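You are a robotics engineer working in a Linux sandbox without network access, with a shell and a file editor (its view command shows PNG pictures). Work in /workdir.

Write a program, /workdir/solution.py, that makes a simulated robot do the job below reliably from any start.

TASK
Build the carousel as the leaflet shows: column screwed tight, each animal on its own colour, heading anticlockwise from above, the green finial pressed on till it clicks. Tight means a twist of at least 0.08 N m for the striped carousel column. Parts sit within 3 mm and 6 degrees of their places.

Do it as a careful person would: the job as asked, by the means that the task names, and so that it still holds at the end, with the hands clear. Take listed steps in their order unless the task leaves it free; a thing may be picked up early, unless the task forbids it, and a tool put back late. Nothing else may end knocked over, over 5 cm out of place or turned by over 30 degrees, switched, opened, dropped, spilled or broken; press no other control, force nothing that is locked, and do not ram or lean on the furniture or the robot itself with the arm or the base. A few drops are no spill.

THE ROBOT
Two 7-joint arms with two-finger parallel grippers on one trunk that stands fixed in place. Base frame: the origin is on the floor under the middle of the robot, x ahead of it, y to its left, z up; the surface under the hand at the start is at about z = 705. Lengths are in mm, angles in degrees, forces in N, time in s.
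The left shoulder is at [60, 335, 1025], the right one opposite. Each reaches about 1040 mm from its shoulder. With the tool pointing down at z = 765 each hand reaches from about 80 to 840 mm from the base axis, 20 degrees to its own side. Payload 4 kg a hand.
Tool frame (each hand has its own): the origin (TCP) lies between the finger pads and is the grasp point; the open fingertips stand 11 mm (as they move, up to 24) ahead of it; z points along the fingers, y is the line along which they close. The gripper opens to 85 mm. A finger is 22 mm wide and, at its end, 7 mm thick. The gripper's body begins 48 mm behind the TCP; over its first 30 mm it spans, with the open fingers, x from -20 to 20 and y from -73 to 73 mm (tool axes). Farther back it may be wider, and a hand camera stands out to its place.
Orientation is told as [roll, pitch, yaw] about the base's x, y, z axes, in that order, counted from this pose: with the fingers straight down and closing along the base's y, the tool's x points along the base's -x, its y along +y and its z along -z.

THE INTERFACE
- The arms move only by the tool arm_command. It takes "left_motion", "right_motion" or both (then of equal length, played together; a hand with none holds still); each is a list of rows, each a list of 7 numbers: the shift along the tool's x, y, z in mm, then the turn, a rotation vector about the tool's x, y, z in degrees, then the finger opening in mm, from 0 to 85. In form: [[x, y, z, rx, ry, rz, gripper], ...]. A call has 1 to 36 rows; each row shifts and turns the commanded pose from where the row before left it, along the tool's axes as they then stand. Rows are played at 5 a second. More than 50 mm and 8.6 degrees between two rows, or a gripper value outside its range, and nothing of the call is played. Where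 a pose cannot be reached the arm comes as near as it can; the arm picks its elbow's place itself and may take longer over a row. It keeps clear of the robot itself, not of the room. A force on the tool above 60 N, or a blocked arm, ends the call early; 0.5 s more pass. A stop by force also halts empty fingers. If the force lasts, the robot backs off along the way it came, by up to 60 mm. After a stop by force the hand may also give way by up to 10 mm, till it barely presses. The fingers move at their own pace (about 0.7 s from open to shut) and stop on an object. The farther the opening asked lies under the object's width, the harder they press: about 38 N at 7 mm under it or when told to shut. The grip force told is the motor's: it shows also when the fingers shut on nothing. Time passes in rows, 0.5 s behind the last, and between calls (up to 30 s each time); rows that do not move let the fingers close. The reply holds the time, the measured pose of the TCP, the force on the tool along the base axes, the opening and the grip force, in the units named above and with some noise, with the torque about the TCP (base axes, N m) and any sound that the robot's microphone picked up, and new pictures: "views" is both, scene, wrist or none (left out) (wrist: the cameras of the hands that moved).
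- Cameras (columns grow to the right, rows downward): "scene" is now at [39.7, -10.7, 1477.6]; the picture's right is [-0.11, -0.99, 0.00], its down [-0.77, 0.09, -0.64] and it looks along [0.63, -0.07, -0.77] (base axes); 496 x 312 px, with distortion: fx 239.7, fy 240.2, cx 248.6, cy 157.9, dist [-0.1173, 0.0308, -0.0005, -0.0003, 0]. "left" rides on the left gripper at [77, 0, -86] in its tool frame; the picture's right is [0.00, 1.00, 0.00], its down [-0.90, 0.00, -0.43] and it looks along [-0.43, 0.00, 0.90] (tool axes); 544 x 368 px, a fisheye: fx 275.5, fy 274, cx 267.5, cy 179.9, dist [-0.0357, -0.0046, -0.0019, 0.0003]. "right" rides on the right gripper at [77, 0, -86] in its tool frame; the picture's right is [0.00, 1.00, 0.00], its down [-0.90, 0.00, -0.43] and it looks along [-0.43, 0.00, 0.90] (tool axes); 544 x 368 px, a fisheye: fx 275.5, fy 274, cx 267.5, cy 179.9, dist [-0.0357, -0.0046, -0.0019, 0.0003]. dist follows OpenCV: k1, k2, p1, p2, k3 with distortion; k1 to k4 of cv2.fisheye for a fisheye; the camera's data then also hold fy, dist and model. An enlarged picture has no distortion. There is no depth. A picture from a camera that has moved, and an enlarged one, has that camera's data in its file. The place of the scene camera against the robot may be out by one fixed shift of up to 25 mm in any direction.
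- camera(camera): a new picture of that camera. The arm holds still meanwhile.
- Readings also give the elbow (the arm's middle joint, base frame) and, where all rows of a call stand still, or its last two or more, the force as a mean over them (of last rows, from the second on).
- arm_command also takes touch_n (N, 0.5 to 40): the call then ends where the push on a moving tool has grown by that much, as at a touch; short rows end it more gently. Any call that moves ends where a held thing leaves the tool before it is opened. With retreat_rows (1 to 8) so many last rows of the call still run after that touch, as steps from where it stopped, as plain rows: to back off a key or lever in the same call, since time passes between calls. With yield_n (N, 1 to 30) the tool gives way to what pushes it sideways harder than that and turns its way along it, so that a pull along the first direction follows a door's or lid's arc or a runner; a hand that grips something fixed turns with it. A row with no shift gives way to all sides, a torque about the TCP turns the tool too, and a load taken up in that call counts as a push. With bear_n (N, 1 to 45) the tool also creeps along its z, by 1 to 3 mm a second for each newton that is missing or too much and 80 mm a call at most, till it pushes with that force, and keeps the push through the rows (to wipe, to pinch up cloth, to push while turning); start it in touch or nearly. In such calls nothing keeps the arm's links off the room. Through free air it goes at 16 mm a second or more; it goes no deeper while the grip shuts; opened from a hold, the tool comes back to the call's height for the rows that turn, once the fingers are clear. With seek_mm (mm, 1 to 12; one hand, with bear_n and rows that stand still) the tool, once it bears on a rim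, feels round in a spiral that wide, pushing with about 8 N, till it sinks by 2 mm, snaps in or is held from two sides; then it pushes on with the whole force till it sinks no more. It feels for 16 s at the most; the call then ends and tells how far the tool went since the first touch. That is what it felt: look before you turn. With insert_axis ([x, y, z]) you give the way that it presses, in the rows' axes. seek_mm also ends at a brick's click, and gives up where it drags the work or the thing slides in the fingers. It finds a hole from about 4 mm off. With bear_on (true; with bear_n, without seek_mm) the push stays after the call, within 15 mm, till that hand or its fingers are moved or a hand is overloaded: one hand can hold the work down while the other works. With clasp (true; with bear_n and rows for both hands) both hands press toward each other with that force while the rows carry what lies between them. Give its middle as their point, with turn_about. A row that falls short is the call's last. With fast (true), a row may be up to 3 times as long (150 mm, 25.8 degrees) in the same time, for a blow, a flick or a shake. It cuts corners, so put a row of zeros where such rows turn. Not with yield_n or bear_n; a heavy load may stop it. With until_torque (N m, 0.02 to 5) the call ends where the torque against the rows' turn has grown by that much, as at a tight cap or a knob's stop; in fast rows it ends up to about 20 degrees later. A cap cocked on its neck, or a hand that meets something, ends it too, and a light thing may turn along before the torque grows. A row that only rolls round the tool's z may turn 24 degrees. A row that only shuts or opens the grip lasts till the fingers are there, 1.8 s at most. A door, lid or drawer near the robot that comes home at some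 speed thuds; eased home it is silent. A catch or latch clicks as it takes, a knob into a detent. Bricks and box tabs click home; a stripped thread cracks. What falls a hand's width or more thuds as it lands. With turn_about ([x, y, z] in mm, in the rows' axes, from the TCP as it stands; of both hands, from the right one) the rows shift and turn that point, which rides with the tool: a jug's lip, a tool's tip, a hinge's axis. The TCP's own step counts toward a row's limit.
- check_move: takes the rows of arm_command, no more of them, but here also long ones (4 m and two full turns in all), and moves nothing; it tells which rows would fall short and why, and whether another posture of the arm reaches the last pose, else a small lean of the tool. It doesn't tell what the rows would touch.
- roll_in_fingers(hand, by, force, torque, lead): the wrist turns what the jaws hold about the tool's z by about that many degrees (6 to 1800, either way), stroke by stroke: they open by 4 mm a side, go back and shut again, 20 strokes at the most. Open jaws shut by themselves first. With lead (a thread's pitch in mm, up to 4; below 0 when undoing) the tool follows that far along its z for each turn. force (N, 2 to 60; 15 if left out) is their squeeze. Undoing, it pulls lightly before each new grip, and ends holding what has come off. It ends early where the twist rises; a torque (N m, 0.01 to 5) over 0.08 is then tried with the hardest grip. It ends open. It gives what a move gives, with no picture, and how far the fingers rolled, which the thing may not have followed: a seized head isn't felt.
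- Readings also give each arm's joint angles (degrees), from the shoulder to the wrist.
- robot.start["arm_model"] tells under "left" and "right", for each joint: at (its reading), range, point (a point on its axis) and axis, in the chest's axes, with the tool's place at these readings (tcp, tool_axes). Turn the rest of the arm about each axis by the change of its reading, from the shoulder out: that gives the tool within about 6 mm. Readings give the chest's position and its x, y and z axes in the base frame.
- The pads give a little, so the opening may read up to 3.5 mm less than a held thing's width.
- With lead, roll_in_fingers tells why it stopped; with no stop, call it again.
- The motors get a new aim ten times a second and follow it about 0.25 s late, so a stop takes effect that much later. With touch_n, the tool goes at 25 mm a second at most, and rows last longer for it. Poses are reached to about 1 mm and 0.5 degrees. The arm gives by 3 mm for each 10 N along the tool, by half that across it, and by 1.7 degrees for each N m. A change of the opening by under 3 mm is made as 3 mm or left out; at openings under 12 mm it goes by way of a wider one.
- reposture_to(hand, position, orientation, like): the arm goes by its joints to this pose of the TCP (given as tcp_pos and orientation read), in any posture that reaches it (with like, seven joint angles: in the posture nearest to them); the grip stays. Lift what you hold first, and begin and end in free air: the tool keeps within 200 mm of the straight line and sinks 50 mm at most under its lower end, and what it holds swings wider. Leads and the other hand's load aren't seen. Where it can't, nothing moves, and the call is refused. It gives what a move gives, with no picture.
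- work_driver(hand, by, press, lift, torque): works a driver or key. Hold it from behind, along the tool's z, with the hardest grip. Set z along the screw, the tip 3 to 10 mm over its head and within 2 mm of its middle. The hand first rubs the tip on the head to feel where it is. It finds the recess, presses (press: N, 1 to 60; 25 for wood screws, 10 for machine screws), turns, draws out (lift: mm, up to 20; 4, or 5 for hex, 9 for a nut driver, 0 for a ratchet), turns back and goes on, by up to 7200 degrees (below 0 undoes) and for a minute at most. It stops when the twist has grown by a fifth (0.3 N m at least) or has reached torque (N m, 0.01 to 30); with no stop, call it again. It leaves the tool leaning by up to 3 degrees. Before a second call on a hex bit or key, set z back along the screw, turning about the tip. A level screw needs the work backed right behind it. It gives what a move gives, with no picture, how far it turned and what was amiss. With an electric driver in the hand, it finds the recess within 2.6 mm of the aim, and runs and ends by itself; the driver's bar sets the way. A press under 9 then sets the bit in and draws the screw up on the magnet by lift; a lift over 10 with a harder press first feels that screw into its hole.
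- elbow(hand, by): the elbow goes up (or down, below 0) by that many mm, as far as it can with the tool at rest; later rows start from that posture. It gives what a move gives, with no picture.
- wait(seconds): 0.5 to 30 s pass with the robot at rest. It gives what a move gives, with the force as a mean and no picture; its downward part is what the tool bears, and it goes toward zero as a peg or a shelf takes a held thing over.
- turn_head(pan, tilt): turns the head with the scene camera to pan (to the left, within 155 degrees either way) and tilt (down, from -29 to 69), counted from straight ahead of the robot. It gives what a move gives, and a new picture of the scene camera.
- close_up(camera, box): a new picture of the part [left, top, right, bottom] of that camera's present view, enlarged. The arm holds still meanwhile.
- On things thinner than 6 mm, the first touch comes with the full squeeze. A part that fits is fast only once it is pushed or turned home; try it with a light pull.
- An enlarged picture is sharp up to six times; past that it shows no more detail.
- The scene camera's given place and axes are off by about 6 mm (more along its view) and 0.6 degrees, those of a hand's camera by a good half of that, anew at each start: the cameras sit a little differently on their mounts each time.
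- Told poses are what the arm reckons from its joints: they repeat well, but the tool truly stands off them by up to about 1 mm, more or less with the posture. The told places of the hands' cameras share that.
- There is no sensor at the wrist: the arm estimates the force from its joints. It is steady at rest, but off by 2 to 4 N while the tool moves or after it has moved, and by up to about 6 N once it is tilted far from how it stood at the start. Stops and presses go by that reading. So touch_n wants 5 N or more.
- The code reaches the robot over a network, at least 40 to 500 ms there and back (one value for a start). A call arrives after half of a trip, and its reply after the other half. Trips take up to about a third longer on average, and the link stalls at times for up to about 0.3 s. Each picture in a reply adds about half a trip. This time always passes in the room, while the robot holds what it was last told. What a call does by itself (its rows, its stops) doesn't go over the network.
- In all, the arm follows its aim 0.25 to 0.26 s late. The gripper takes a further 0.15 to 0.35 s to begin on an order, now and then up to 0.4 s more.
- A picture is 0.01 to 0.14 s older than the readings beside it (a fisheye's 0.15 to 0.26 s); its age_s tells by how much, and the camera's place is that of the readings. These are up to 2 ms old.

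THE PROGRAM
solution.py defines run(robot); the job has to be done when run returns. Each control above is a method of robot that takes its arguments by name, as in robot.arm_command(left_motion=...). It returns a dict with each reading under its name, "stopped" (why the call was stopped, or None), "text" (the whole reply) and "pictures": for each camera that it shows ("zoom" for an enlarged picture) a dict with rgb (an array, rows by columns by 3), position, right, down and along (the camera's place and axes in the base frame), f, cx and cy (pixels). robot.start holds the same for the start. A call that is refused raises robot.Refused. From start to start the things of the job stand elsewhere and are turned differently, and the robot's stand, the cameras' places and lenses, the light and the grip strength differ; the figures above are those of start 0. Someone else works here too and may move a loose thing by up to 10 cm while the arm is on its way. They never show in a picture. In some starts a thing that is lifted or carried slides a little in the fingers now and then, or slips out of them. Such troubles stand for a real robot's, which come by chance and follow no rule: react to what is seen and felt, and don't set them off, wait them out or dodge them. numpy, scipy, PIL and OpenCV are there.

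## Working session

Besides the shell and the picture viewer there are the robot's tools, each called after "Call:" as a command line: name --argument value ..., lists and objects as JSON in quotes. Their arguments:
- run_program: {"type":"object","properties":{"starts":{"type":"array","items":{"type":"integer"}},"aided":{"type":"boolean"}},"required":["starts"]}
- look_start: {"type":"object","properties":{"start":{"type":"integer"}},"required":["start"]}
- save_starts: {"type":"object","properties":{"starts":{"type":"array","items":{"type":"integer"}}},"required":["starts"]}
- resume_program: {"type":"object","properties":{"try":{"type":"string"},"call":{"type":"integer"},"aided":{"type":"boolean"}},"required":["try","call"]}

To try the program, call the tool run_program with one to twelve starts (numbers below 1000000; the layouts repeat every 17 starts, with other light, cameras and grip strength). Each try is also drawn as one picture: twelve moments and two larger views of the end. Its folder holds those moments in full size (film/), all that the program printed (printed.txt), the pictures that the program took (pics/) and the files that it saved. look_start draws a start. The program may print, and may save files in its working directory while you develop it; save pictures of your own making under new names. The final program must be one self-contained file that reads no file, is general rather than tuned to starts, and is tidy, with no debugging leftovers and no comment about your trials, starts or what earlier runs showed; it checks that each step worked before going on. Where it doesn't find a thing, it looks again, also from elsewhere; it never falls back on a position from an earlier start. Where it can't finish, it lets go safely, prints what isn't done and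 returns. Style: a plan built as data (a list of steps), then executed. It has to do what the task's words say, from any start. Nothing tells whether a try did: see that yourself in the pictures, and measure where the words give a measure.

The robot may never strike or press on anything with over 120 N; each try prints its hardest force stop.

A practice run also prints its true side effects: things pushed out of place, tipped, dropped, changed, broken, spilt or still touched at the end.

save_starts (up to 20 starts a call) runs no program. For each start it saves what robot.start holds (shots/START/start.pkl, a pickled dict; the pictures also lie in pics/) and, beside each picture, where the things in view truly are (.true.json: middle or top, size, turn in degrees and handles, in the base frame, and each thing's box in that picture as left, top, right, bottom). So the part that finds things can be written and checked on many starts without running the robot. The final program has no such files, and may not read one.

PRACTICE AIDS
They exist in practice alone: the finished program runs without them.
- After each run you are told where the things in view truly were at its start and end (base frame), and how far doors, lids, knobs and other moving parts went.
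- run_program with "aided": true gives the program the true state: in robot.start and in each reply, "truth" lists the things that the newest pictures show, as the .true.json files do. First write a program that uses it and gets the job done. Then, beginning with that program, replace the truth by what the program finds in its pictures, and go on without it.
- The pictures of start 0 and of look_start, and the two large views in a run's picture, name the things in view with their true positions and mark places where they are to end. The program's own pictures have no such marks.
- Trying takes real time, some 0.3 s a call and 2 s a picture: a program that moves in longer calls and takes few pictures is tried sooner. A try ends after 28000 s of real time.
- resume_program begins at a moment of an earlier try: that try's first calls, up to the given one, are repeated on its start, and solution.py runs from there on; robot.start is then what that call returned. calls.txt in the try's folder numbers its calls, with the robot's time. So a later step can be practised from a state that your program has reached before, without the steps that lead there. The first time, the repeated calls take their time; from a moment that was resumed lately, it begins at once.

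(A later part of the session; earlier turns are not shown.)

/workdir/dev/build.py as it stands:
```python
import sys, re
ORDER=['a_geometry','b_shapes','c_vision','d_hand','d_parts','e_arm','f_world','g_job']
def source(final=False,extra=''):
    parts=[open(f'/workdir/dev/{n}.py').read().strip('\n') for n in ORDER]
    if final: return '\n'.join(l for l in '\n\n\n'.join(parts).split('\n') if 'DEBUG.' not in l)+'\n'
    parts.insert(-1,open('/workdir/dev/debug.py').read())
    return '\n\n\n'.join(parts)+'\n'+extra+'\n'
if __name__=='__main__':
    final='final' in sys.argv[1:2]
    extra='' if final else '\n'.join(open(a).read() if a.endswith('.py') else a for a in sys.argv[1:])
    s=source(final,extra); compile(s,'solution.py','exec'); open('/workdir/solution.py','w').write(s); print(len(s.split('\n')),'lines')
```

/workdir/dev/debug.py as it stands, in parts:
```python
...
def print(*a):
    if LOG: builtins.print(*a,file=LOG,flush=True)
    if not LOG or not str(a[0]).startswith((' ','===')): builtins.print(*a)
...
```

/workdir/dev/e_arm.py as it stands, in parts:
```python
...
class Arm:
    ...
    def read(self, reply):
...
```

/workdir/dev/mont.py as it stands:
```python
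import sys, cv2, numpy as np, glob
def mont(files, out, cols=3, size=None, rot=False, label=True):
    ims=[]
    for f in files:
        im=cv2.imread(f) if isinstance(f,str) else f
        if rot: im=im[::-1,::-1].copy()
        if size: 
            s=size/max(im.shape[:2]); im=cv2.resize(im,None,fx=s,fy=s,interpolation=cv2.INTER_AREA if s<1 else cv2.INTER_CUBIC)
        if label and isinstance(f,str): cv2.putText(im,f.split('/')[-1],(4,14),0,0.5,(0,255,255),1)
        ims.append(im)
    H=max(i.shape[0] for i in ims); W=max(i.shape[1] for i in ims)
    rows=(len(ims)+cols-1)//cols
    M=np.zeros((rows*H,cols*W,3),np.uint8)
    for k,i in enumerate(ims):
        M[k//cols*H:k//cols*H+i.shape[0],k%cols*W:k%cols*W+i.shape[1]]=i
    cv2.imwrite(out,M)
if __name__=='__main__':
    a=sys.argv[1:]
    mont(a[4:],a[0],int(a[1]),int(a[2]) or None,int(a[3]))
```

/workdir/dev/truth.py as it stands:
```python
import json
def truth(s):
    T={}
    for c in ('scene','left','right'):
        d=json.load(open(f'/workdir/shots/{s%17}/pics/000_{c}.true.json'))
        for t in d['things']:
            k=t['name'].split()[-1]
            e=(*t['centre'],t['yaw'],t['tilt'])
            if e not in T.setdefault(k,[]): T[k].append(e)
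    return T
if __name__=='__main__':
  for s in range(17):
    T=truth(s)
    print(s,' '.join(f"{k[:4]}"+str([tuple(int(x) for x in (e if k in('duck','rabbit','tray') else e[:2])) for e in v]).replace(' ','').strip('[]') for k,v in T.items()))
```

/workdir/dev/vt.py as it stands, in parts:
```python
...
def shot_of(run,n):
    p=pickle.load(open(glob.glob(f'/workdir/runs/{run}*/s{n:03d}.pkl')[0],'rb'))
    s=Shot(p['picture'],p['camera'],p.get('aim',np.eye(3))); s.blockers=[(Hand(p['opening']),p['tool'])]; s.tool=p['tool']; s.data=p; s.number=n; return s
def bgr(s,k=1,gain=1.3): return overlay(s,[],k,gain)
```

```bash
cd /workdir/dev; cat f_world.py debug.py plan_test.py vt.py lg.py
```

```text
# --------------------------------------------------------------------------------- world and planning

HOVER = 22  # how far above the way into its seat a part is held to be measured

Target = namedtuple('Target', 'pose cost hub')  # where a part may go, and how the carousel has to stand for it
Move = namedtuple('Move', 'cost arm grasp width target')
Touch = namedtuple('Touch', 'cost arm tools')


class World:
    """What is known of the things on the table, and the choice of moves among them."""

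    def __init__(self, arms):
        self.arms = arms
        self.loose, self.built, self.hub = {}, [], np.eye(4)  # poses of loose parts; the carousel's parts and frame
        self.trays = {}
        self.failed = []  # (part, tool pose) of grasps that did not work

    def missing(self):
        return [name for name in PARTS if name not in [*self.loose, *self.built, *(arm.holds for arm in self.arms)]]

    def set_hub(self, name, pose):
        """Takes the carousel's frame from the pose of one of its parts."""
        turn = wrap(heading(pose) - heading(self.hub), PARTS[name].period) if PARTS[name].period else 0
        self.hub = upright([*pose[:2, 3], TABLE_Z], heading(self.hub) + turn)

    def pose(self, name, hub=None):
        return self.seat(name, hub) if name in self.built else self.loose[name]

    def seat(self, name, hub=None):
        return (self.hub if hub is None else hub) @ PARTS[name].seat

    def depth(self):
        """From where to where ahead the parts lie; farther back stand the leaflet and the other toys."""
        middles = [pose[0, 3] for pose in self.trays.values()]
        return min(middles, default=0) - 190, max(middles, default=1000) + 170

    def rack(self):
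        return self.trays['right'] @ upright([0, 105, 6])

    def bodies(self, skip=None, hub=None):
        """Shapes and poses of all that stands on the table."""
        names = [name for name in [*self.loose, *self.built] if name != skip]
        trays = [(shape, pose) for pose in self.trays.values() for shape in (RIM, TRAY_FLOOR)]
        return ([(PARTS[name].shape, self.pose(name, hub)) for name in names] + trays
                + ([(RACK, self.rack())] if 'right' in self.trays else []))

    def ground(self, point, name):
        """The height of what a part would rest on there; the poles reach through the rack."""
        line = np.array([[*point[:2], z] for z in np.arange(TABLE_Z, TABLE_Z + 140, 0.5)])
        supports = [TRAY_FLOOR] + [RACK] * (name not in POLES)
        supports += [PARTS[other].shape for other in ('foot', 'platform', 'canopy') if other in self.built]
        return max([TABLE_Z] + [line[shape.distance(apply(inv(pose), line)) < 0.2, 2].max(initial=0)
                                for shape, pose in self.bodies() if shape in supports])

    def rested(self, name, pose):
        """The pose laid flat on the ground, in the nearest way that the part can rest."""
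        part, up = PARTS[name], pose[2, :3]
        ups = [rest[2, :3] for rest in part.rests]
        if not part.period:
            ups = [norm(other[:2]) * radial(bearing(up)) + other[2] * Z for other in ups]
        centre = apply(pose, part.shape.centre)
        pose = turned(pose, swing(pose[:3, :3] @ max(ups, key=up.dot), Z), centre)
        return shifted(pose, (self.ground(centre, name) - apply(pose, part.shape.skin)[:, 2].min()) * Z)

    def taken(self, name, pose):
        """Whether a part at this pose would lie deep in another one."""
        skin = apply(pose, PARTS[name].shape.skin)
        depths = [shape.distance(apply(inv(other), skin)) for shape, other in self.blockers(name) if shape is not RACK]
        return any((depth < -4).mean() > 0.03 or (depth < 3).mean() > 0.4 for depth in depths)

    @staticmethod
    def headroom(tool, opening, points):
        """How far a hand has to rise for its fingertips to be clear above some points."""
        return max(points[:, 2].max() + 8 - apply(tool, Hand(round(opening)).corners)[:, 2].min(), 25)

    def gaps(self, tool, opening, bodies, load=np.zeros((0, 3))):
        """The room between a hand (with the points of its load) and the table, the back and each body near it."""
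        hand = Hand(round(opening))
        points = apply(tool, np.vstack([hand.corners, load]))
        low, high = points.min(0), points.max(0)
        floor = TABLE_Z + 120 * bool(self.missing())  # a part that is not found yet may stand anywhere
        gaps = [low[2] - floor, self.depth()[1] - (points[:, 0] - 0.45 * (points[:, 2] - TABLE_Z)).max()]
        for shape, pose in bodies:
            centre = apply(pose, shape.centre)
            if norm(centre - np.clip(centre, low, high)) < shape.radius + 30:
                skin = apply(pose, shape.skin)
                skin = skin[((skin > low - 30) & (skin < high + 30)).all(1)]
                gaps.append(min(shape.distance(apply(inv(pose), points)).min(),
                                hand.distance(apply(inv(tool), skin)).min(initial=30)))
        return np.array(gaps)

    def crowding(self, tool, width, name, pose, hub=None, open_by=13):
        """A cost for how little room the hand has at a part, open and shut; infinite if too little."""
        shut = tool @ frame((fingertip(width) - fingertip(width + 6)) * Z)
        cost = 0
        for hand in ((shut, width + 6), (tool, width + open_by)):
            gaps = self.gaps(*hand, self.bodies(name, hub))
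            if gaps.min() < 2.2 or self.gaps(*hand, [(PARTS[name].shape, pose)]).min() < 1.8:
                return np.inf
            cost += np.maximum(10 - gaps, 0).sum()
        return cost

    def deepest(self, name, pose, grasp):
        """The cost of a grasp with the deepest bite that there is room for, and its pose."""
        def crowding(bite):
            return self.crowding(pose @ grasp.pose @ frame(bite * Z), grasp.width, name, pose)
        if grasp.bites and crowding(grasp.bites[-1][0]) < np.inf:
            for bite, length in grasp.bites:
                cost = crowding(bite) + 2 * max(12 - length, 0)
                if cost < np.inf:
                    cost += 40 * sum(part == name and apart(tool, pose @ grasp.pose)[1] < 25 for part, tool in self.failed)
                    return cost, grasp.pose @ frame(bite * Z)
        return np.inf, None

    @staticmethod
    def strain(arm, tools, rise):
        """The strain of reaching tools from above."""
        return np.maximum(arm.strain(tools), arm.strain(shifted(tools, rise * Z)))

    def transfer(self, name, pose, targets, accept=None):
        """The cheapest move that takes a part from a pose to one of the targets in one grasp, or None."""
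        part = PARTS[name]
        grasps = np.array([grasp.pose for grasp in part.grasps])
        goals = np.array([target.pose for target in targets])[None] @ grasps[:, None]
        costs = np.array([self.strain(arm, pose @ grasps, 35)[:, None] + self.strain(arm, goals, part.entry + HOVER)
                          for arm in self.arms]) + [target.cost for target in targets]
        costs += 40 * np.array([grasp.width == 20 for grasp in part.grasps])[:, None]  # by the cheeks only if need be
        deepest = lru_cache(None)(lambda g: self.deepest(name, pose, part.grasps[g]))
        accepted = lru_cache(None)(lambda t: accept is None or accept(targets[t]))
        best, checks = Move(np.inf, None, None, None, None), 0
        for a, g, t in zip(*np.unravel_index(np.argsort(costs, axis=None), costs.shape)):
            if costs[a, g, t] >= best.cost or checks > (60 if best.arm else 1500):
                break
            cost, grasp = deepest(g)
            if cost + costs[a, g, t] < best.cost:
                target, width, checks = targets[t], part.grasps[g].width, checks + 1
                cost += costs[a, g, t] + self.crowding(target.pose @ grasp, width, name, target.pose, target.hub, 10)
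                if cost < best.cost and accepted(t):
                    best = Move(cost, self.arms[a], grasp, width, target)
        return best if best.arm else None

    def delivery(self, arm, targets):
        """The cheapest target for the part that an arm holds, or None."""
        tools = np.array([target.pose for target in targets]) @ inv(arm.held)
        costs = self.strain(arm, tools, PARTS[arm.holds].entry + HOVER) + [target.cost for target in targets]
        costs += [0.03 * abs(arm.roll(tool) - arm.roll(arm.pose)) for tool in tools]
        for t in np.argsort(costs)[:40]:
            if costs[t] < np.inf:
                gaps = self.gaps(tools[t], arm.width + 10, self.bodies())
                costs[t] += 2 * np.maximum(10 - gaps, 0).sum() if gaps.min() > 1 else np.inf
        t = min(np.argsort(costs)[:40], key=lambda t: costs[t])
        return targets[t] if costs[t] < np.inf else None

    def seats(self, name, turning=False):
        """The part's places on the carousel; with turning, also those that a turn of the platform gives."""
        hubs = [(self.hub @ upright(0 * Z, by), 30 + abs(by) / 10) for by in range(-150, 181, 30) if by and turning]
        return [Target(self.seat(name, hub) @ upright(0 * Z, turn), cost, hub)
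                for hub, cost in [(self.hub, 0)] + hubs for turn in PARTS[name].turns]

    def clearings(self, name):
        """Upright places for a part on free, flat ground in the trays."""
        shape = PARTS[name].shape
        reach = norm(shape.skin[:, :2], axis=1).max()
        others = np.vstack([apply(pose, body.skin) for body, pose in self.bodies(name) if body is not TRAY_FLOOR])
        spots = np.vstack([apply(pose, grid(90, 30) + 6 * Z) for pose in self.trays.values()])
        room = np.array([norm(others[:, :2] - spot[:2], axis=1).min() for spot in spots]) - reach
        costs = np.maximum(45 - room, 0) + norm(spots - self.hub[:3, 3], axis=1) / 15 + np.where(room > 8, 0, np.inf)
        chosen = []
        for k in np.argsort(costs):
            if costs[k] < np.inf and all(norm(spots[k] - spots[j]) > 80 for j in chosen):
                chosen.append(k)
        return [Target(upright(spots[k], yaw), costs[k], None) for k in chosen[:6] for yaw in range(0, 360, 30)]

    def load(self, arm):
        return apply(arm.held, PARTS[arm.holds].shape.skin[::3]) if arm.holds else np.zeros((0, 3))

    def route(self, arm, goal):
        """Poses that lead to a goal: straight if there is room, else up, across and down."""
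        bodies, load, opening = self.bodies(), self.load(arm), max(arm.opening, arm.gap)

        def room(pose):
            return self.gaps(pose, opening, bodies, load).min()
        for rise in range(-30, 300, 30):
            level = max(arm.pose[2, 3], goal[2, 3]) + rise
            start, end = (pose if rise < 0 else arm.drawn_in(shifted(pose, (level - pose[2, 3]) * Z))
                          for pose in (arm.pose, goal))
            if all(room(pose) > 18 for pose in [start] + arm.path(end, start, step=20)):
                break
        legs = [arm.path(start), arm.path(end, start), arm.path(goal, end)]
        return [arm.drawn_in(pose) for leg in legs[:2] for pose in leg + leg[-1:]] + legs[2]

    def viewpoint(self, arm, name, pose, near, unlike=()):
        """A pose of the tool, close to the pose near, from which a part shows well, and not as in the views unlike."""
        part, mount = PARTS[name], arm.mount
        centre, distance = apply(pose, part.shape.centre), 175 + 1.2 * part.shape.radius
        attitudes = [near[:3, :3]] + [attitude(*angles) for angles in product(range(0, 360, 30), (-15, 0, 15, 30, 45))]
        options = []
        for axes, gaze, stretch in product(attitudes, (0, 12, 24), (1, 1.2, 1.5)):
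            tool = arm.aimed(centre, axes, stretch * distance, gaze)
            sight = centre - apply(tool, mount[:3, 3])
            slant, (shift, turn) = angle_between(sight, -Z), apart(tool, near)
            edgewise = part.shape.width and abs(unit(sight) @ pose[:3, 1]) < 0.28  # head and tail then look alike
            fresh = all(angle_between(sight, centre - view.camera[:3, 3]) > 28 for view in unlike)
            if part.aslant <= slant < 50 and fresh and not edgewise:
                cost = shift / 45 + turn / 8 + 8 * (stretch - 1) + max(slant - 32, 0) / 4 + arm.strain(tool) / 15
                options.append((cost, tool))
        bodies, load, best = self.bodies(), self.load(arm), (np.inf, None)
        for cost, tool in sorted(options, key=lambda option: option[0]):
            if cost >= best[0]:
                break
            if self.gaps(tool, max(arm.opening, arm.gap), bodies, load).min() > 22:
                view = View(arm.lens, tool @ mount)
                view.blockers = [(Hand(round(max(arm.gap, arm.opening * bool(arm.holds)))), tool)] + self.blockers(name)
                view.blockers += [(PARTS[arm.holds].shape, tool @ arm.held)] if arm.holds else []
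                seen = view.sees(apply(pose, part.shape.edges[view.facing(part.shape, pose, 70), 0]))
                best = min(best, (cost + 40 * (1 - seen.mean()) ** 2 * 2, tool), key=lambda option: option[0])
        if best[1] is None:
            raise Trouble(f'the {arm.side} hand finds no view of the {name}')
        return best[1]

    def blockers(self, name):
        return [(shape, pose) for shape, pose in self.bodies(name) if shape not in (RIM, TRAY_FLOOR)]

    def touch_plan(self, tips, hubs, width, skip, closing=None):
        """The arm and its poses, all turned alike, that bring the fingertips to each of tips in turn."""
        options = []
        for arm, yaw, pitch in product(self.arms, range(0, 360, 15), (0, 6, -6, 12, -12, 18, -18, 25, -25)):
            axes = attitude(yaw, pitch)
            tools = np.array([frame(tip - fingertip(width) * axes[:, 2], axes) for tip in tips])
            across = 0 if closing is None else 8 * abs(closing @ np.cross(axes[:, 1], Z))
            options.append((self.strain(arm, tools, 20).max() + across, arm, tools))
        for cost, arm, tools in sorted(options, key=lambda option: option[0]):
            if cost < np.inf and all(self.gaps(tool, width + 12, self.bodies(skip, hub)).min() > 5
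                                     for tool, hub in list(zip(tools, hubs))[::2]):
                return Touch(cost, arm, list(tools))
        return Touch(np.inf, None, None)


import pickle, time, os
np.set_printoptions(precision=2, suppress=True, linewidth=220)
def vec(v,d=1): return '('+','.join(f'{x:.{d}f}' for x in v)+')'
def show(T): return 'None' if T is None else f'{vec(T[:3,3])} y{heading(T):.1f} t{vec(swing(Z,T[:3,2])[:2])}'
def overlay(shot,items,s=1,gain=1.3):
    im=cv2.resize(np.clip(shot.picture['rgb'][:,:,::-1]*float(gain),0,255).astype(np.uint8),None,fx=s,fy=s,interpolation=cv2.INTER_CUBIC)
    for shape,pose in items:
        if pose is None: continue
        index,pixels,normals=shot.edges(shape,pose)
        if not len(index): continue
        scale=shot.scale(apply(pose,shape.edges[index,0]))
        miss=shot.seek(shape.channels[index],pixels,normals,np.maximum(.8*scale,2.5))/scale
        for u,m in zip(pixels,miss):
            c=(0,255,0) if abs(m)<.25 else (255,255,0) if abs(m)<.5 else (255,0,255)
            cv2.circle(im,tuple(int(v) for v in ((u+.5)*s-.5)*16),14,c,-1,cv2.LINE_AA,4)
    return im
import builtins
LOG=open('log.txt','w') if __name__!='plan_test' and not os.getcwd().endswith('dev') else None
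def print(*a):
    if LOG: builtins.print(*a,file=LOG,flush=True)
    if not LOG or not str(a[0]).startswith((' ','===')): builtins.print(*a)
class Debug:
    n=0; verbose=True; keep=True; truth=[]; clock=0; calls=0; stop_at=None; first=0
    def say(s,*a): print(*a)
    def end(s): pass
    def begin(s,builder,robot):
        s.builder=builder
        for name in ('arm_command','camera','close_up'):
            def wrapped(f=getattr(robot,name),**k):
                r=f(**k); s.calls+=1; s.clock=r.get('clock',s.clock)
                if r.get('truth'): s.truth=r['truth']
                return r
            try: setattr(robot,name,wrapped)
            except Exception as e: print('nowrap',e)
    def step(s,index,title):
        b=s.builder; w=b.world; index+=s.first
        print(f'=== STEP {index} {title} call {s.calls} t {s.clock:.0f} cpu {time.process_time():.0f}')
        pickle.dump(dict(loose=w.loose,built=w.built,hub=w.hub,trays=w.trays,arms=[dict(correction=a.correction,gap=a.gap,pose=a.pose,joints=a.joints,told_mount=a.told_mount,lens=a.lens) for a in b.arms]),open(f'state{index:02d}.pkl','wb'))
        return index==s.stop_at
    def call(s,arm,reply,n,options):
        keys=('left_','right_','clock','chest','head pan','left joints allow','right joints allow','truth')
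        notes=[l[:130] for l in reply['text'].split('\n') if l and not l.startswith(keys)]
        if s.verbose or notes: print(f"   #{s.calls} t{reply['clock']:.0f}",arm.side[0],n,vec(arm.pose[:3,3]),f'y{tool_yaw(arm.pose):.0f} l{angle_between(arm.pose[:3,2],-Z):.0f}','F'+vec(arm.force,0),f'M{arm.torque[2]} o{arm.opening} q{arm.joints[5]:.0f},{arm.joints[6]:.0f}',*[f'{k}={v}' for k,v in options.items()],*notes)
    def shot(s,arm,shot):
        s.n+=1; shot.number=s.n; s.last=shot
        if s.keep: pickle.dump(dict(picture=shot.picture,tool=arm.pose.copy(),side=arm.side,opening=round(arm.opening),camera=shot.camera.copy(),aim=shot.aim,mount=arm.mount.copy(),truth=s.truth,holds=arm.holds,held=arm.held,world={k:getattr(s.builder.world,k) for k in ('loose','built','hub','trays')}),open(f's{s.n:03d}.pkl','wb'))
    def vs(s,name,pose):
        if pose is None or not s.truth: return ''
        kind=name.split()[-1]; shape=RIM if name=='tray' else PARTS[name].shape
        c=apply(pose,shape.centre); t=[t for t in s.truth if t['name'].split()[-1]==kind]
        if not t: return 'TRUTH none'
        t=min(t,key=lambda t:norm(np.array(t['centre'])-c))
        return f"T d{vec(c-t['centre'])} y{t['yaw']:.0f} t{t['tilt']}"
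    def fit(s,name,shots,r,tag='',other=None):
        print(' FIT',name,tag,[x.number for x in shots],show(r.pose),round(r.share,2),int(r.count),f'| free {show(other.pose)} {other.share:.2f} {other.count}' if other else '',s.vs(name,r.pose))
        shape=RIM if name=='tray' else PARTS[name].shape
        if other and other.count>1.15*r.count: r=other
        f=f'f{shots[-1].number:03d}_{name.replace(" ","")}.jpg'
        if not os.path.exists(f): cv2.imwrite(f,overlay(shots[-1],[(shape,r.pose)],2 if name=='tray' else 1))
    def spots(s,name,wide,ranked): print(' SPOTS',name,wide.number,*[f'({p[0,3]:.0f},{p[1,3]:.0f}) {v:.2f}' for v,p in sorted(ranked,key=lambda g:-g[0])[:4]])
    def calibrated(s,arm,name,shots,pose,correction,fits):
        print(' CAL',arm.side,correction[:3,3],rotvec(correction[:3,:3]),show(pose),[(round(f.share,2),f.count) for f in fits],s.vs(name,pose))
        for x in shots: cv2.imwrite(f'f{x.number:03d}_cal.jpg',overlay(x,[(PARTS[name].shape,pose)]))
    def held(s,arm,shot,r):
        s.fit(arm.holds,[shot],r,'held')
        if r.pose is not None:
            p=arm.pose@arm.held; print('  in hand change',vec(r.pose[:3,3]-p[:3,3]),vec(rotvec(r.pose[:3,:3]@p[:3,:3].T)))
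    def lowered(s,arm,place,height): print(' LOWERED',arm.holds,f'height {height:.1f}',(arm.pose@arm.held-place)[:2,3])
    def chose(s,name,m):
        w=s.builder.world; a,b=w.loose[name]@m.grasp,m.target.pose@m.grasp
        print(' MOVE',name,m.arm.side,f'cost {m.cost:.0f} width {m.width:.0f}',*[f'y{tool_yaw(t):.0f} l{angle_between(t[:3,2],-Z):.0f}' for t in (a,b)],'STAGE' if m.target.hub is None else f'turn {wrap(heading(m.target.hub)-heading(w.hub)):.0f}',f'cpu {time.process_time():.0f}')
DEBUG=Debug()

import sys, pickle, time; sys.path.insert(0,'/workdir/dev')
from build import source
from truth import truth
exec(source())
class Fake:
    def __init__(s,start): s.start=start
def setup(s):
    start=pickle.load(open(f'/workdir/shots/{s}/start.pkl','rb')); b=Builder(Fake(start)); w=b.world; DEBUG.builder=b; T=truth(s)
    trays=sorted(T['tray'],key=lambda t:-t[1]); w.trays['right']=upright([*trays[-1][:2],705],trays[-1][3]+90)
    if len(trays)>1 and trays[0][1]>0: w.trays['left']=upright([*trays[0][:2],705],trays[0][3]+90)
    else:
        d=np.array(T['ring'][0][:2])-T['column'][0][:2]; w.trays['left']=upright([*T['column'][0][:2],705],bearing(d))@upright([0,100,0])
    for k,p in enumerate(POLES): w.loose[p]=w.rack()@upright((50*k-75)*X)
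    for n,part in PARTS.items():
        if n in POLES: continue
        t=T[n][0]; yaw=t[3]+(45 if n in('platform','canopy') else 0)
        w.loose[n]=w.rested(n,shifted(part.rest(yaw*Z,90*X if t[4]>60 else 0*X),t[:3]))
    w.set_hub('foot',w.loose.pop('foot')); w.built.append('foot')
    return b
if __name__=='__main__':
  for s in map(int,sys.argv[1:]):
    print('LAYOUT',s); b=setup(s); w=b.world
    for name in list(PARTS)[1:]:
        try:
            m=b.choose(name)
            if m.target.hub is None: w.loose[name]=m.target.pose; m=b.choose(name)
        except Trouble as e: print('   !!!',e); w.loose.pop(name); w.built.append(name); continue
        turn=wrap(heading(m.target.hub)-heading(w.hub))
        if turn:
            hubs=[w.hub@upright(0*Z,by) for by in np.linspace(0,turn,1+int(np.ceil(abs(turn)/6)))]
            print('     steer costs',[round(w.touch_plan([apply(w.seat(p,h),90*Z) for h in hubs],hubs,8,p).cost) if w.touch_plan([apply(w.seat(p,h),90*Z) for h in hubs],hubs,8,p).arm else None for p in POLES])
        w.hub=m.target.hub; w.loose.pop(name); w.built.append(name)
        if name=='platform': w.set_hub(name,m.target.pose)
import sys, glob, pickle, time, os; sys.path.insert(0,'/workdir/dev'); os.chdir('/workdir/dev')
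from build import source
from mont import mont
from truth import truth
exec(source())
def shot_of(run,n):
    p=pickle.load(open(glob.glob(f'/workdir/runs/{run}*/s{n:03d}.pkl')[0],'rb'))
    s=Shot(p['picture'],p['camera'],p.get('aim',np.eye(3))); s.blockers=[(Hand(p['opening']),p['tool'])]; s.tool=p['tool']; s.data=p; s.number=n; return s
def bgr(s,k=1,gain=1.3): return overlay(s,[],k,gain)
"""python3 lg.py RUN [from [to]] : only what is out of the ordinary"""
import sys,re,glob
for folder in sorted(glob.glob(f'/workdir/runs/{sys.argv[1]}*')):
    lo=int(sys.argv[2]) if len(sys.argv)>2 else 0; hi=int(sys.argv[3]) if len(sys.argv)>3 else 99
    print('#####',folder[14:]); step=-1; head=None; last=None
    for l in open(folder+'/log.txt'):
        l=l.rstrip(); out=None
        if l.startswith('==='): step=int(l.split()[2]); head='='+l[8:].replace('the ',''); continue
        if not lo<=step<=hi: continue
        if l.startswith(' FIT'):
            m=re.search(r'\) (\S+) (\d+) ',l); d=re.search(r'T d\((.*?)\)',l)
            if 'tray' in l: bad=float(m[1])<.45
            elif 'spotted' in l: bad=.45<float(m[1])<.68 or (d and float(m[1])>.6 and max(abs(float(x)) for x in d[1].split(',')[:2])>5)
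            else: bad=not m or float(m[1])<.68 or int(m[2])<50 or (d and max(abs(float(x)) for x in d[1].split(','))>2)
            if bad: out=l
        elif l.startswith(' CAL'): out=l if re.search(r'\(0\.[0-7]',l.split('[(')[1].split(')]')[0].join('()')) else None
        elif l.startswith('  in hand'): out=l if max(abs(float(x)) for x in re.findall(r'-?\d+\.\d',l))>1.8 else None
        elif l.startswith(' LOWERED'): h=float(re.search(r'height (\S+)',l)[1]); out=l if abs(h)>2.5 else None
        elif l.startswith(' MOVE'):
            key=l.split(' cost')[0]+l.split('turn')[-1][:3]
            if key!=last and ('STAGE' in l or 'turn 0' not in l or float(re.search(r'cost (\d+)',l)[1])>60): out=l
            last=key
        elif l.startswith('   #'):
            if 'heard' in l or ('stopped' in l and 'touch_n' not in l) or 'short' in l or 'reach' in l: out=l[2:]
        elif l.startswith(' twists'): out=None
        elif not l.startswith(' SPOTS'): out='!! '+l[:120]
        if out:
            if head: print(head); head=None
            print(out[:170])
    print('  last:',head or step)
```

```bash
cd /workdir/dev; (timeout 550 python3 plan_test.py 0 1 2 3 4 5 6 7 8 > /tmp/p1.txt 2>&1 & timeout 550 python3 plan_test.py 9 10 11 12 13 14 15 16 > /tmp/p2.txt 2>&1; wait); cat /tmp/p1.txt /tmp/p2.txt | awk '/LAYOUT|!!!|STAGE|steer|Trace|Error/ {print; next} {match($0,/cost [0-9]+/); c=substr($0,RSTART+5,RLENGTH-5); if (c+0>55) print}'; python3 truth.py | cut -c1-200 | head -40
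```

```text
LAYOUT 0
 MOVE dog left cost 117 width 58 y-171 l30 y-135 l30 turn -90 cpu 4
     steer costs [3, 9, 6, 0]
 MOVE duck right cost 107 width 58 y-151 l25 y105 l25 turn -30 cpu 7
     steer costs [0, 3, 9, 0]
 MOVE fish left cost 141 width 56 y169 l30 y75 l30 turn 60 cpu 10
     steer costs [0, 6, 9, 0]
 MOVE rabbit right cost 117 width 58 y-165 l34 y170 l34 turn 0 cpu 12
LAYOUT 1
 MOVE dog left cost 121 width 58 y-175 l37 y-165 l37 turn -120 cpu 15
     steer costs [1, 7, 6, 0]
 MOVE duck right cost 70 width 58 y121 l25 y-75 l25 turn 0 cpu 17
 MOVE fish left cost 144 width 56 y165 l37 y75 l37 turn 60 cpu 20
     steer costs [0, 7, 6, 0]
 MOVE rabbit right cost 115 width 58 y-100 l30 y169 l30 turn 0 cpu 22
LAYOUT 2
 MOVE dog left cost 113 width 58 y-179 l30 y-150 l30 turn -90 cpu 27
     steer costs [0, 1, 0, 0]
 MOVE duck right cost 62 width 58 y-178 l25 y120 l25 turn 0 cpu 29
 MOVE fish right cost 131 width 56 y-19 l25 y150 l25 turn -60 cpu 32
     steer costs [0, 0, 0, 0]
 MOVE rabbit right cost 154 width 58 y-159 l30 y124 l30 turn 60 cpu 37
     steer costs [0, 0, 0, 0]
LAYOUT 3
 MOVE dog left cost 117 width 58 y-167 l30 y-150 l30 turn -90 cpu 41
     steer costs [9, 11, 6, 0]
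 MOVE duck right cost 97 width 58 y175 l25 y90 l25 turn -30 cpu 44
     steer costs [0, 8, 10, 0]
 MOVE fish left cost 142 width 56 y173 l30 y90 l30 turn 90 cpu 47
     steer costs [6, 11, 10, 0]
 MOVE rabbit right cost 112 width 58 y68 l30 y-176 l30 turn 0 cpu 51
LAYOUT 4
 MOVE ring left cost 182 width 40 y-20 l15 y-105 l15 STAGE cpu 55
 MOVE ring right cost 81 width 40 y165 l15 y-165 l15 turn 0 cpu 57
 MOVE platform left cost 62 width 32 y165 l20 y150 l20 turn 0 cpu 58
 MOVE dog left cost 136 width 58 y-177 l37 y105 l37 turn 150 cpu 58
     steer costs [None, 19, 6, None]
 MOVE duck right cost 56 width 58 y177 l1 y120 l1 STAGE cpu 77
 MOVE duck right cost 88 width 58 y-60 l25 y-165 l25 turn 0 cpu 78
 MOVE fish right cost 124 width 56 y163 l25 y-105 l25 turn -30 cpu 78
     steer costs [11, 0, 6, 12]
 MOVE rabbit right cost 178 width 58 y-161 l48 y-68 l48 turn -60 cpu 82
     steer costs [14, 6, 0, 19]
LAYOUT 5
 MOVE dog left cost 120 width 58 y-177 l37 y-150 l37 turn -90 cpu 88
     steer costs [0, 0, 0, 0]
 MOVE fish left cost 143 width 56 y163 l37 y90 l37 turn 60 cpu 91
     steer costs [0, 0, 0, 0]
 MOVE rabbit right cost 106 width 20 y-157 l0 y180 l0 STAGE cpu 97
 MOVE rabbit right cost 110 width 58 y94 l30 y-176 l30 turn 0 cpu 99
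LAYOUT 6
 MOVE dog left cost 123 width 58 y-170 l37 y-135 l37 turn -90 cpu 102
     steer costs [0, 5, 0, 0]
 MOVE duck right cost 75 width 58 y170 l25 y135 l25 turn 0 cpu 103
 MOVE fish left cost 145 width 56 y170 l37 y75 l37 turn 30 cpu 105
     steer costs [0, 0, 0, 0]
 MOVE rabbit right cost 120 width 58 y-170 l34 y170 l34 turn 0 cpu 107
LAYOUT 7
 MOVE ring left cost 80 width 40 y131 l15 y150 l15 turn 0 cpu 108
 MOVE dog left cost 133 width 58 y-176 l37 y-165 l37 turn -120 cpu 110
     steer costs [9, None, 28, 7]
 MOVE duck right cost 79 width 58 y179 l25 y105 l25 turn 0 cpu 112
 MOVE fish right cost 152 width 56 y164 l25 y-105 l25 turn -120 cpu 113
     steer costs [13, 6, 40, None]
 MOVE rabbit right cost 94 width 20 y119 l0 y180 l0 STAGE cpu 129
 MOVE rabbit right cost 152 width 58 y-86 l30 y109 l30 turn -60 cpu 131
     steer costs [13, 6, 0, 18]
LAYOUT 8
 MOVE dog left cost 116 width 58 y-176 l30 y-120 l30 turn -60 cpu 137
     steer costs [0, 3, 0, 0]
 MOVE duck right cost 107 width 58 y131 l25 y120 l25 turn -30 cpu 140
     steer costs [0, 3, 0, 0]
 MOVE fish left cost 136 width 56 y164 l30 y60 l30 turn 30 cpu 143
     steer costs [0, 3, 0, 0]
   !!! no grasp takes the rabbit to its place
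LAYOUT 9
 MOVE dog left cost 120 width 58 y-175 l37 y-165 l37 turn -120 cpu 4
     steer costs [0, 5, 5, 0]
 MOVE duck right cost 63 width 58 y175 l25 y105 l25 turn 0 cpu 6
 MOVE fish left cost 143 width 56 y165 l37 y75 l37 turn 60 cpu 9
     steer costs [0, 0, 5, 0]
 MOVE rabbit right cost 117 width 58 y-165 l34 y170 l34 turn 0 cpu 11
LAYOUT 10
 MOVE ring left cost 76 width 40 y136 l15 y150 l15 turn 0 cpu 12
 MOVE dog left cost 130 width 58 y-171 l37 y-165 l37 turn -120 cpu 14
     steer costs [0, 3, 3, 0]
 MOVE duck right cost 54 width 58 y175 l1 y120 l1 STAGE cpu 37
 MOVE duck right cost 67 width 58 y120 l25 y105 l25 turn 0 cpu 38
 MOVE fish right cost 141 width 56 y169 l25 y-75 l25 turn -90 cpu 39
     steer costs [0, 0, 3, 3]
 MOVE rabbit right cost 153 width 58 y105 l30 y139 l30 turn -60 cpu 43
     steer costs [2, 0, 0, 3]
LAYOUT 11
 MOVE dog left cost 122 width 58 y-175 l37 y-150 l37 turn -90 cpu 51
     steer costs [8, None, 19, 6]
 MOVE duck right cost 97 width 58 y162 l25 y90 l25 turn -30 cpu 53
     steer costs [0, 8, 18, 6]
 MOVE fish left cost 150 width 56 y165 l37 y90 l37 turn 90 cpu 56
     steer costs [5, 28, 21, 6]
 MOVE rabbit right cost 119 width 58 y137 l30 y4 l30 turn 0 cpu 58
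LAYOUT 12
 MOVE dog right cost 120 width 58 y-178 l25 y-60 l25 turn 0 cpu 61
 MOVE duck right cost 114 width 58 y89 l25 y-90 l25 turn 60 cpu 63
     steer costs [0, 0, 0, 0]
 MOVE fish right cost 105 width 56 y162 l25 y180 l25 turn 0 cpu 66
 MOVE rabbit right cost 119 width 58 y170 l34 y-85 l34 turn 0 cpu 67
LAYOUT 13
 MOVE dog left cost 127 width 58 y175 l37 y-135 l37 turn -60 cpu 71
     steer costs [6, 12, 6, 0]
 MOVE duck right cost 101 width 58 y177 l25 y75 l25 turn -60 cpu 73
     steer costs [0, 12, 13, 0]
 MOVE fish left cost 146 width 56 y155 l25 y75 l25 turn 90 cpu 76
     steer costs [5, 13, 13, 0]
 MOVE rabbit right cost 97 width 20 y100 l0 y180 l0 STAGE cpu 80
 MOVE rabbit right cost 117 width 58 y94 l30 y169 l30 turn 0 cpu 82
LAYOUT 14
 MOVE dog right cost 139 width 58 y-171 l25 y-60 l25 turn 0 cpu 86
 MOVE duck right cost 82 width 58 y17 l20 y-150 l20 turn 0 cpu 86
 MOVE fish right cost 108 width 56 y-11 l25 y-60 l25 turn 0 cpu 87
 MOVE rabbit right cost 67 width 20 y-82 l0 y-150 l0 STAGE cpu 96
 MOVE rabbit left cost 111 width 58 y124 l30 y-146 l30 turn 0 cpu 97
LAYOUT 15
 MOVE dog left cost 124 width 58 y-169 l37 y-165 l37 turn -120 cpu 100
     steer costs [0, 6, 6, 0]
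 MOVE duck right cost 63 width 58 y171 l25 y105 l25 turn 0 cpu 102
 MOVE fish left cost 148 width 56 y171 l37 y75 l37 turn 60 cpu 103
     steer costs [0, 4, 6, 0]
 MOVE rabbit right cost 111 width 58 y-105 l30 y169 l30 turn 0 cpu 105
LAYOUT 16
 MOVE dog left cost 112 width 58 y-180 l30 y-105 l30 turn -30 cpu 108
     steer costs [0, 0, 0, 0]
 MOVE duck right cost 95 width 58 y175 l25 y135 l25 turn -30 cpu 110
     steer costs [0, 0, 0, 0]
 MOVE fish left cost 106 width 56 y160 l25 y45 l25 turn 0 cpu 112
 MOVE rabbit right cost 92 width 20 y100 l0 y-180 l0 STAGE cpu 120
 MOVE rabbit right cost 113 width 58 y94 l30 y-41 l30 turn 0 cpu 121
0 foot(647,-20) ring(711,147) plat(659,296) pole(563,-233),(613,-233),(663,-233),(713,-233) dog(541,329) duck(633,-539,725,119,0) fish(545,215) rabb(552,-424,733,-80,0) cano(668,-383) colu(631,146) fi
1 foot(659,-62) ring(724,111) plat(683,264) pole(560,-245),(610,-245),(660,-245),(710,-245) dog(567,304) duck(530,-305,731,-149,0) fish(564,190) rabb(533,-393,734,-14,3) cano(665,-395) colu(644,116) f
2 foot(541,-106) ring(652,69) plat(622,224) pole(490,-289),(540,-283),(589,-277),(639,-271) dog(509,273) duck(488,-379,731,92,0) fish(497,160) rabb(502,-479,733,-73,0) cano(612,-425) colu(573,79) fini
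3 foot(671,55) ring(718,281) plat(654,426) pole(560,-145),(610,-145),(660,-145),(710,-145) dog(533,449) duck(547,-234,731,85,0) fish(547,336) rabb(536,-321,733,154,0) cano(661,-284) colu(638,274) fini
4 foot(731,-154) ring(806,37) plat(770,191) pole(662,-337),(712,-336),(762,-334),(812,-333) dog(656,236) duck(651,-426,731,87,0) fish(648,123) rabb(656,-528,733,-78,0) cano(771,-484) colu(726,45) fini
5 foot(638,-105) ring(723,110),(835,-320) plat(687,264) pole(561,-291),(611,-292),(661,-293),(711,-294) dog(573,309) duck(630,-327,731,-166,0) fish(565,196) rabb(585,-565,731,-157,11) cano(663,-443) c
6 foot(613,-22) ring(762,149) plat(707,297) pole(611,-207),(661,-211),(711,-215),(760,-219) dog(588,326) duck(591,-295,731,80,0) fish(595,213) rabb(585,-396,733,-85,0) cano(704,-365) colu(682,146) fin
7 foot(707,-78) ring(806,92) plat(767,246) pole(639,-281),(689,-277),(738,-273),(788,-270) dog(652,288) duck(633,-371,731,89,0) fish(647,174) rabb(700,-578,727,119,0) cano(755,-423) colu(726,98) fini(
8 foot(610,27) ring(693,236) plat(654,389) pole(560,-145),(610,-145),(660,-145),(710,-145) dog(539,432) duck(535,-355,731,41,0) fish(533,318) rabb(547,-445,715,148,90) cano(685,-294) colu(613,242) fin
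9 foot(632,-57) ring(716,115) plat(674,268) pole(560,-245),(610,-245),(660,-245),(710,-245) dog(558,308) duck(547,-334,731,85,0) fish(555,194) rabb(549,-435,733,-80,0) cano(665,-395) colu(636,120) fin
10 foot(654,-120) ring(801,100) plat(749,250) pole(660,-295),(710,-295),(760,-295),(810,-295) dog(631,282) duck(647,-384,731,85,0) fish(635,168) rabb(718,-583,727,11,0) cano(765,-445) colu(721,99) fin
11 foot(697,-19) ring(753,158) plat(711,311) pole(614,-172),(664,-174),(714,-176),(764,-179) dog(595,351) duck(585,-274,731,72,0) fish(592,237) rabb(669,-490,727,43,0) cano(709,-282) colu(673,162) fin
12 foot(598,-111) ring(695,58) plat(660,213) pole(560,-295),(610,-295),(660,-295),(710,-295) dog(546,258) duck(542,-335,731,-1,0) fish(538,144) rabb(535,-520,733,-105,0) cano(665,-445) colu(615,66) fi
13 foot(674,49) ring(770,215) plat(753,372) pole(605,-159),(655,-158),(705,-156),(755,-155) dog(646,431) duck(595,-249,731,87,0) fish(624,319) rabb(602,-377,733,100,0) cano(715,-306) colu(692,232) fin
14 foot(517,-122) ring(642,114),(785,-320) plat(591,264) pole(501,-290),(551,-291),(601,-293),(651,-294) dog(473,297) duck(515,-572,726,-73,9) fish(477,183) rabb(485,-480,733,-82,0) cano(602,-443) col
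15 foot(643,-58) ring(765,169) plat(708,317) pole(613,-208),(663,-212),(713,-216),(762,-220) dog(589,345) duck(593,-296,731,81,0) fish(597,231) rabb(618,-541,727,-19,0) cano(706,-366) colu(685,165) fi
16 foot(521,33) ring(655,247) plat(627,402) pole(497,-134),(547,-134),(597,-134),(647,-134) dog(515,452) duck(484,-223,731,85,0) fish(502,339) rabb(485,-324,733,-80,0) cano(620,-246) colu(576,258) fin
```

```bash
cd /workdir/dev; cat > t16.py <<'EOF'
exec(open('/workdir/dev/vt.py').read())
import re
# all column fits of all full runs, with share
for run in ('017_start9','017_start0','019_start8','019_start11','019_start14'):
    for l in open(f'/workdir/runs/{run}/log.txt'):
        if l.startswith(' FIT column'): print(run,l.strip()[11:150])
EOF
python3 t16.py | cut -c1-150; python3 lg.py 019_start8 24 26
```

```text
017_start9 spotted [13] (636.3,119.8,710.8) y-0.8 t(-0.0,-0.0) 0.86 242  T d(0.4,-0.2,0.3) y-93 t0
017_start9 measured [48] (636.1,119.6,710.8) y-0.1 t(0.1,0.0) 0.88 242  T d(0.2,-0.4,0.3) y-93 t0
017_start9 hover [49] (636.2,119.6,710.6) y-0.2 t(0.1,0.1) 0.88 226  T d(0.3,-0.5,0.1) y-93 t0
017_start9 held [51] (632.9,-56.4,797.8) y-15.0 t(-0.2,-0.7) 0.76 185  T d(-0.7,0.8,-1.7) y-108 t0
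017_start9 seated [53] (631.5,-56.2,767.4) y-60.0 t(-0.1,-0.1) 0.73 188  T d(-0.6,-0.1,-2.1) y-108 t0
017_start9 seated [60] (632.6,-54.9,765.3) y-60.8 t(-0.1,-0.1) 0.73 198  T d(-0.5,1.2,-0.2) y-108 t0
017_start0 spotted [13] (493.7,238.0,724.0) y-7.9 t(12.4,89.2) 0.09 28  T d(-83.3,84.4,-41.0) y-89 t0
017_start0 spotted [14] (538.0,303.4,724.0) y99.1 t(-88.9,-14.2) 0.19 59  T d(-101.6,211.3,-41.0) y-89 t0
017_start0 spotted [20] (844.9,-40.4,718.0) y-125.3 t(73.4,-52.0) 0.13 42  T d(182.4,-230.9,-47.0) y-89 t0
017_start0 spotted [21] (873.5,44.9,718.0) y-163.8 t(25.1,-86.4) 0.12 41  T d(190.1,-116.3,-47.0) y-89 t0
017_start0 spotted [33] (721.1,-365.5,718.0) y-1.1 t(1.7,90.0) 0.11 35  T d(144.6,-512.5,-47.1) y-89 t0
017_start0 spotted [36] (865.8,-53.1,718.0) y175.0 t(-7.9,-89.6) 0.16 55  T d(180.5,-194.3,-47.0) y-89 t0
017_start0 spotted [37] (841.4,-590.0,718.0) y179.9 t(-0.2,-90.0) 0.13 45  T d(155.9,-735.9,-47.0) y-89 t0
017_start0 spotted [40] (689.0,-413.7,724.0) y24.0 t(-36.6,82.2) 0.07 21  T d(107.7,-537.5,-41.0) y-89 t0
017_start0 spotted [42] (865.8,-53.1,717.9) y174.9 t(-8.0,-89.6) 0.17 56  T d(180.5,-194.2,-47.0) y-89 t0
017_start0 spotted [43] (841.7,-590.0,718.0) y180.0 t(-0.0,-90.1) 0.13 44  T d(156.2,-736.0,-47.1) y-89 t0
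017_start0 spotted [45] (629.1,147.0,710.8) y-0.2 t(0.1,0.1) 0.86 229  T d(-1.7,1.0,0.3) y-89 t0
017_start0 measured [58] (629.0,146.6,710.8) y0.1 t(0.1,0.2) 0.87 233  T d(-1.8,0.4,0.2) y-89 t0
017_start0 hover [59] (629.6,146.4,710.4) y0.2 t(0.2,0.2) 0.87 223  T d(-1.1,0.2,-0.1) y-89 t0
017_start0 held [61] (644.3,-18.9,796.6) y-15.2 t(-0.6,-0.3) 0.78 186  T d(-1.9,0.6,-1.9) y-105 t0
017_start0 seated [63] (644.8,-19.0,768.1) y-45.4 t(0.1,0.1) 0.71 182  T d(-1.1,0.9,-1.4) y-105 t0
017_start0 seated [70] (646.1,-18.9,765.1) y-46.2 t(-0.2,0.1) 0.74 201  T d(-0.7,0.2,-0.4) y-106 t0
019_start8 spotted [13] (613.5,242.4,711.0) y0.0 t(0.0,-0.0) 1.0 53  T d(0.5,0.4,0.5) y-94 t0
019_start8 measured [48] (613.0,241.7,710.9) y-0.1 t(0.0,-0.2) 0.83 223  T d(-0.2,-0.4,0.4) y-94 t0
019_start8 hover [49] (612.6,242.1,710.9) y0.0 t(0.0,-0.2) 0.85 217  T d(-0.6,0.1,0.4) y-94 t0
019_start8 held [51] (597.3,33.6,863.2) y-14.9 t(-0.4,0.2) 0.69 167  T d(-1.4,1.0,-0.3) y-109 t1
019_start8 held [52] (610.1,28.0,798.7) y-14.8 t(-0.1,0.1) 0.73 177  T d(-0.8,1.2,-0.8) y-109 t1
019_start8 held [54] (596.2,33.4,864.1) y-15.3 t(0.6,0.1) 0.74 178  T d(-1.6,0.8,-1.4) y-109 t1
019_start8 held [55] (610.3,28.4,797.8) y-14.8 t(0.2,0.0) 0.74 178  T d(-1.6,1.2,-1.7) y-109 t1
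019_start8 held [57] (595.1,34.5,863.1) y-15.0 t(0.5,0.1) 0.74 178  T d(-2.7,1.0,-2.4) y-109 t2
019_start8 held [58] (609.3,28.3,799.1) y-15.0 t(0.2,-0.1) 0.74 177  T d(-1.8,1.1,-1.4) y-109 t1
019_start8 seated [60] (609.9,27.8,768.8) y-60.1 t(-0.0,-0.4) 0.72 184  T d(-0.5,0.8,-0.7) y-109 t0
019_start8 seated [67] (611.9,26.3,765.7) y-61.0 t(-0.2,-0.1) 0.71 191  T d(-0.1,0.5,0.2) y-110 t0
019_start11 spotted [13] (547.0,366.1,724.0) y5.2 t(-8.2,89.6) 0.22 67  T d(-71.7,209.1,-41.1) y-93 t0
019_start11 spotted [14] (898.7,74.1,718.0) y179.4 t(-0.9,-90.0) 0.11 36  T d(171.2,-87.3,-47.1) y-93 t0
019_start11 spotted [20] (909.2,22.5,718.1) y156.7 t(-35.7,-82.7) 0.15 49  T d(186.2,-117.9,-47.0) y-93 t0
019_start11 spotted [21] (890.1,24.1,715.2) y134.4 t(-62.5,-62.4) 0.13 31  T d(178.5,-99.4,-48.2) y-93 t0
019_start11 spotted [33] (727.8,-321.1,724.0) y23.2 t(-35.5,82.7) 0.08 26  T d(104.9,-461.6,-41.0) y-93 t0
019_start11 spotted [34] (751.1,-246.3,724.0) y33.3 t(-49.4,75.2) 0.1 32  T d(123.6,-378.3,-41.0) y-93 t0
019_start11 spotted [38] (898.2,107.3,718.0) y-150.5 t(44.3,-78.4) 0.15 50  T d(177.7,-81.5,-47.0) y-93 t0
019_start11 spotted [39] (896.3,127.7,718.1) y-153.1 t(40.7,-80.3) 0.21 69  T d(174.7,-58.9,-47.0) y-93 t0
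019_start11 spotted [42] (726.9,-309.9,724.0) y6.1 t(-9.6,89.5) 0.08 26  T d(108.1,-466.1,-41.0) y-93 t0
019_start11 spotted [44] (900.4,108.7,718.0) y-153.1 t(40.8,-80.2) 0.15 48  T d(178.8,-78.0,-47.0) y-93 t0
019_start11 spotted [45] (890.4,124.9,718.0) y-138.0 t(60.2,-66.9) 0.17 54  T d(176.9,-73.6,-47.1) y-93 t0
019_start11 spotted [47] (898.8,73.9,718.0) y179.2 t(-1.3,-90.0) 0.12 39  T d(171.3,-87.3,-47.0) y-93 t0
019_start11 spotted [48] (672.9,162.2,710.9) y0.1 t(0.0,-0.0) 0.73 195  T d(-0.1,0.1,0.4) y-93 t0
019_start11 measured [63] (673.0,162.1,710.9) y0.2 t(0.1,0.2) 0.7 191  T d(0.2,-0.0,0.4) y-93 t0
019_start11 hover [64] (673.2,162.2,710.8) y0.2 t(0.1,0.2) 0.66 161  T d(0.4,0.1,0.3) y-93 t0
019_start11 held [66] (672.0,-1.0,858.0) y-14.4 t(-0.0,0.1) 0.39 93  T d(0.2,0.1,-1.5) y-108 t0
019_start11 held [67] (697.8,-19.5,798.0) y-15.3 t(-0.3,-0.3) 0.41 98  T d(0.5,-0.2,-1.5) y-109 t1
019_start11 seated [69] (697.0,-19.1,768.2) y-60.2 t(-0.1,0.2) 0.27 66  T d(0.2,-0.0,-1.3) y-108 t0
019_start11 seated [71] (697.8,-19.6,768.6) y-60.2 t(0.2,0.1) 0.6 170  T d(0.9,-0.8,-0.9) y-108 t0
019_start11 seated [78] (698.0,-18.4,765.2) y-60.7 t(-0.1,-0.0) 0.64 181  T d(-0.1,-0.4,-0.3) y-109 t0
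019_start14 spotted [13] (562.0,114.5,710.8) y-0.6 t(0.1,0.1) 0.87 247  T d(0.1,0.4,0.3) y-89 t0
019_start14 measured [47] (561.9,113.7,710.7) y0.4 t(0.1,0.1) 0.86 233  T d(-0.0,-0.4,0.2) y-89 t0
019_start14 hover [48] (561.8,113.6,710.6) y0.5 t(0.1,0.1) 0.9 226  T d(-0.1,-0.5,0.1) y-89 t0
019_start14 held [50] (506.6,-115.1,856.4) y-14.5 t(0.3,-0.5) 0.71 170  T d(-0.8,0.6,-0.1) y-104 t1
019_start14 held [51] (517.9,-121.4,798.8) y-15.0 t(-0.1,-0.1) 0.7 169  T d(-0.2,0.7,0.3) y-104 t0
019_start14 seated [53] (517.1,-120.8,767.7) y-59.3 t(-0.0,-0.1) 0.72 181  T d(-1.0,0.2,-1.8) y-104 t0
019_start14 seated [60] (518.2,-121.8,763.5) y-60.5 t(-0.1,0.1) 0.77 207  T d(0.3,1.3,-2.0) y-105 t0
##### 019_start8
= 24 finial on spindle call 471 t 809 cpu 92
 #485 t839 l 5 (612.0,25.7,897.7) y147 l1 F(-3,1,-5) M0.12 o22.8 q77,19 touch_n=7 heard: snap stopped in row 4 (left hand): the force on the tool changed by as much as wa
= 26 hands clear call 496 t 852 cpu 95
!! The carousel is built.
  last: 26
```

```bash
cd /workdir/dev; grep -h "SPOTS column" ../runs/019_start11/log.txt ../runs/017_start0/log.txt | head -20; cat > t16.py <<'EOF'
exec(open('/workdir/dev/vt.py').read())
ims=[]
for run,n in (('019_start11',7),('017_start0',7)):
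    s=shot_of(run,n); print(s.size)
    ims.append(bgr(s,1))
cv2.imwrite('/tmp/a.png',np.hstack([cv2.resize(i,(700,700*i.shape[0]//i.shape[1])) for i in ims]))
EOF
python3 t16.py
```

```text
 SPOTS column 11 (599,326) 0.16 (899,66) 0.15 (675,161) 0.10 (887,72) 0.09
 SPOTS column 18 (912,67) 0.14 (903,75) 0.11 (900,34) 0.09 (675,161) 0.09
 SPOTS column 32 (727,-316) 0.11 (726,-306) 0.09 (754,-246) 0.07 (808,-362) 0.07
 SPOTS column 37 (725,-310) 0.10 (906,86) 0.09 (896,86) 0.09 (897,-542) 0.08
 SPOTS column 41 (727,-316) 0.11 (726,-306) 0.08 (754,-246) 0.07 (808,-362) 0.07
 SPOTS column 43 (725,-310) 0.10 (906,86) 0.10 (896,86) 0.09 (897,-542) 0.09
 SPOTS column 46 (897,62) 0.16 (675,162) 0.10 (876,65) 0.08 (760,285) 0.07
 SPOTS column 11 (552,231) 0.23 (543,303) 0.18 (627,147) 0.11 (546,207) 0.10
 SPOTS column 18 (855,-61) 0.14 (876,43) 0.11 (395,195) 0.08 (864,194) 0.07
 SPOTS column 32 (723,-373) 0.10 (737,-291) 0.03
 SPOTS column 35 (864,-52) 0.13 (675,-352) 0.10 (846,-595) 0.09 (833,-72) 0.08
 SPOTS column 39 (691,-415) 0.10 (747,-317) 0.03
 SPOTS column 41 (867,-49) 0.13 (677,-348) 0.10 (842,-596) 0.09 (833,-72) 0.08
 SPOTS column 44 (627,147) 0.11 (852,115) 0.07
[544 544]
[544 544]
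```

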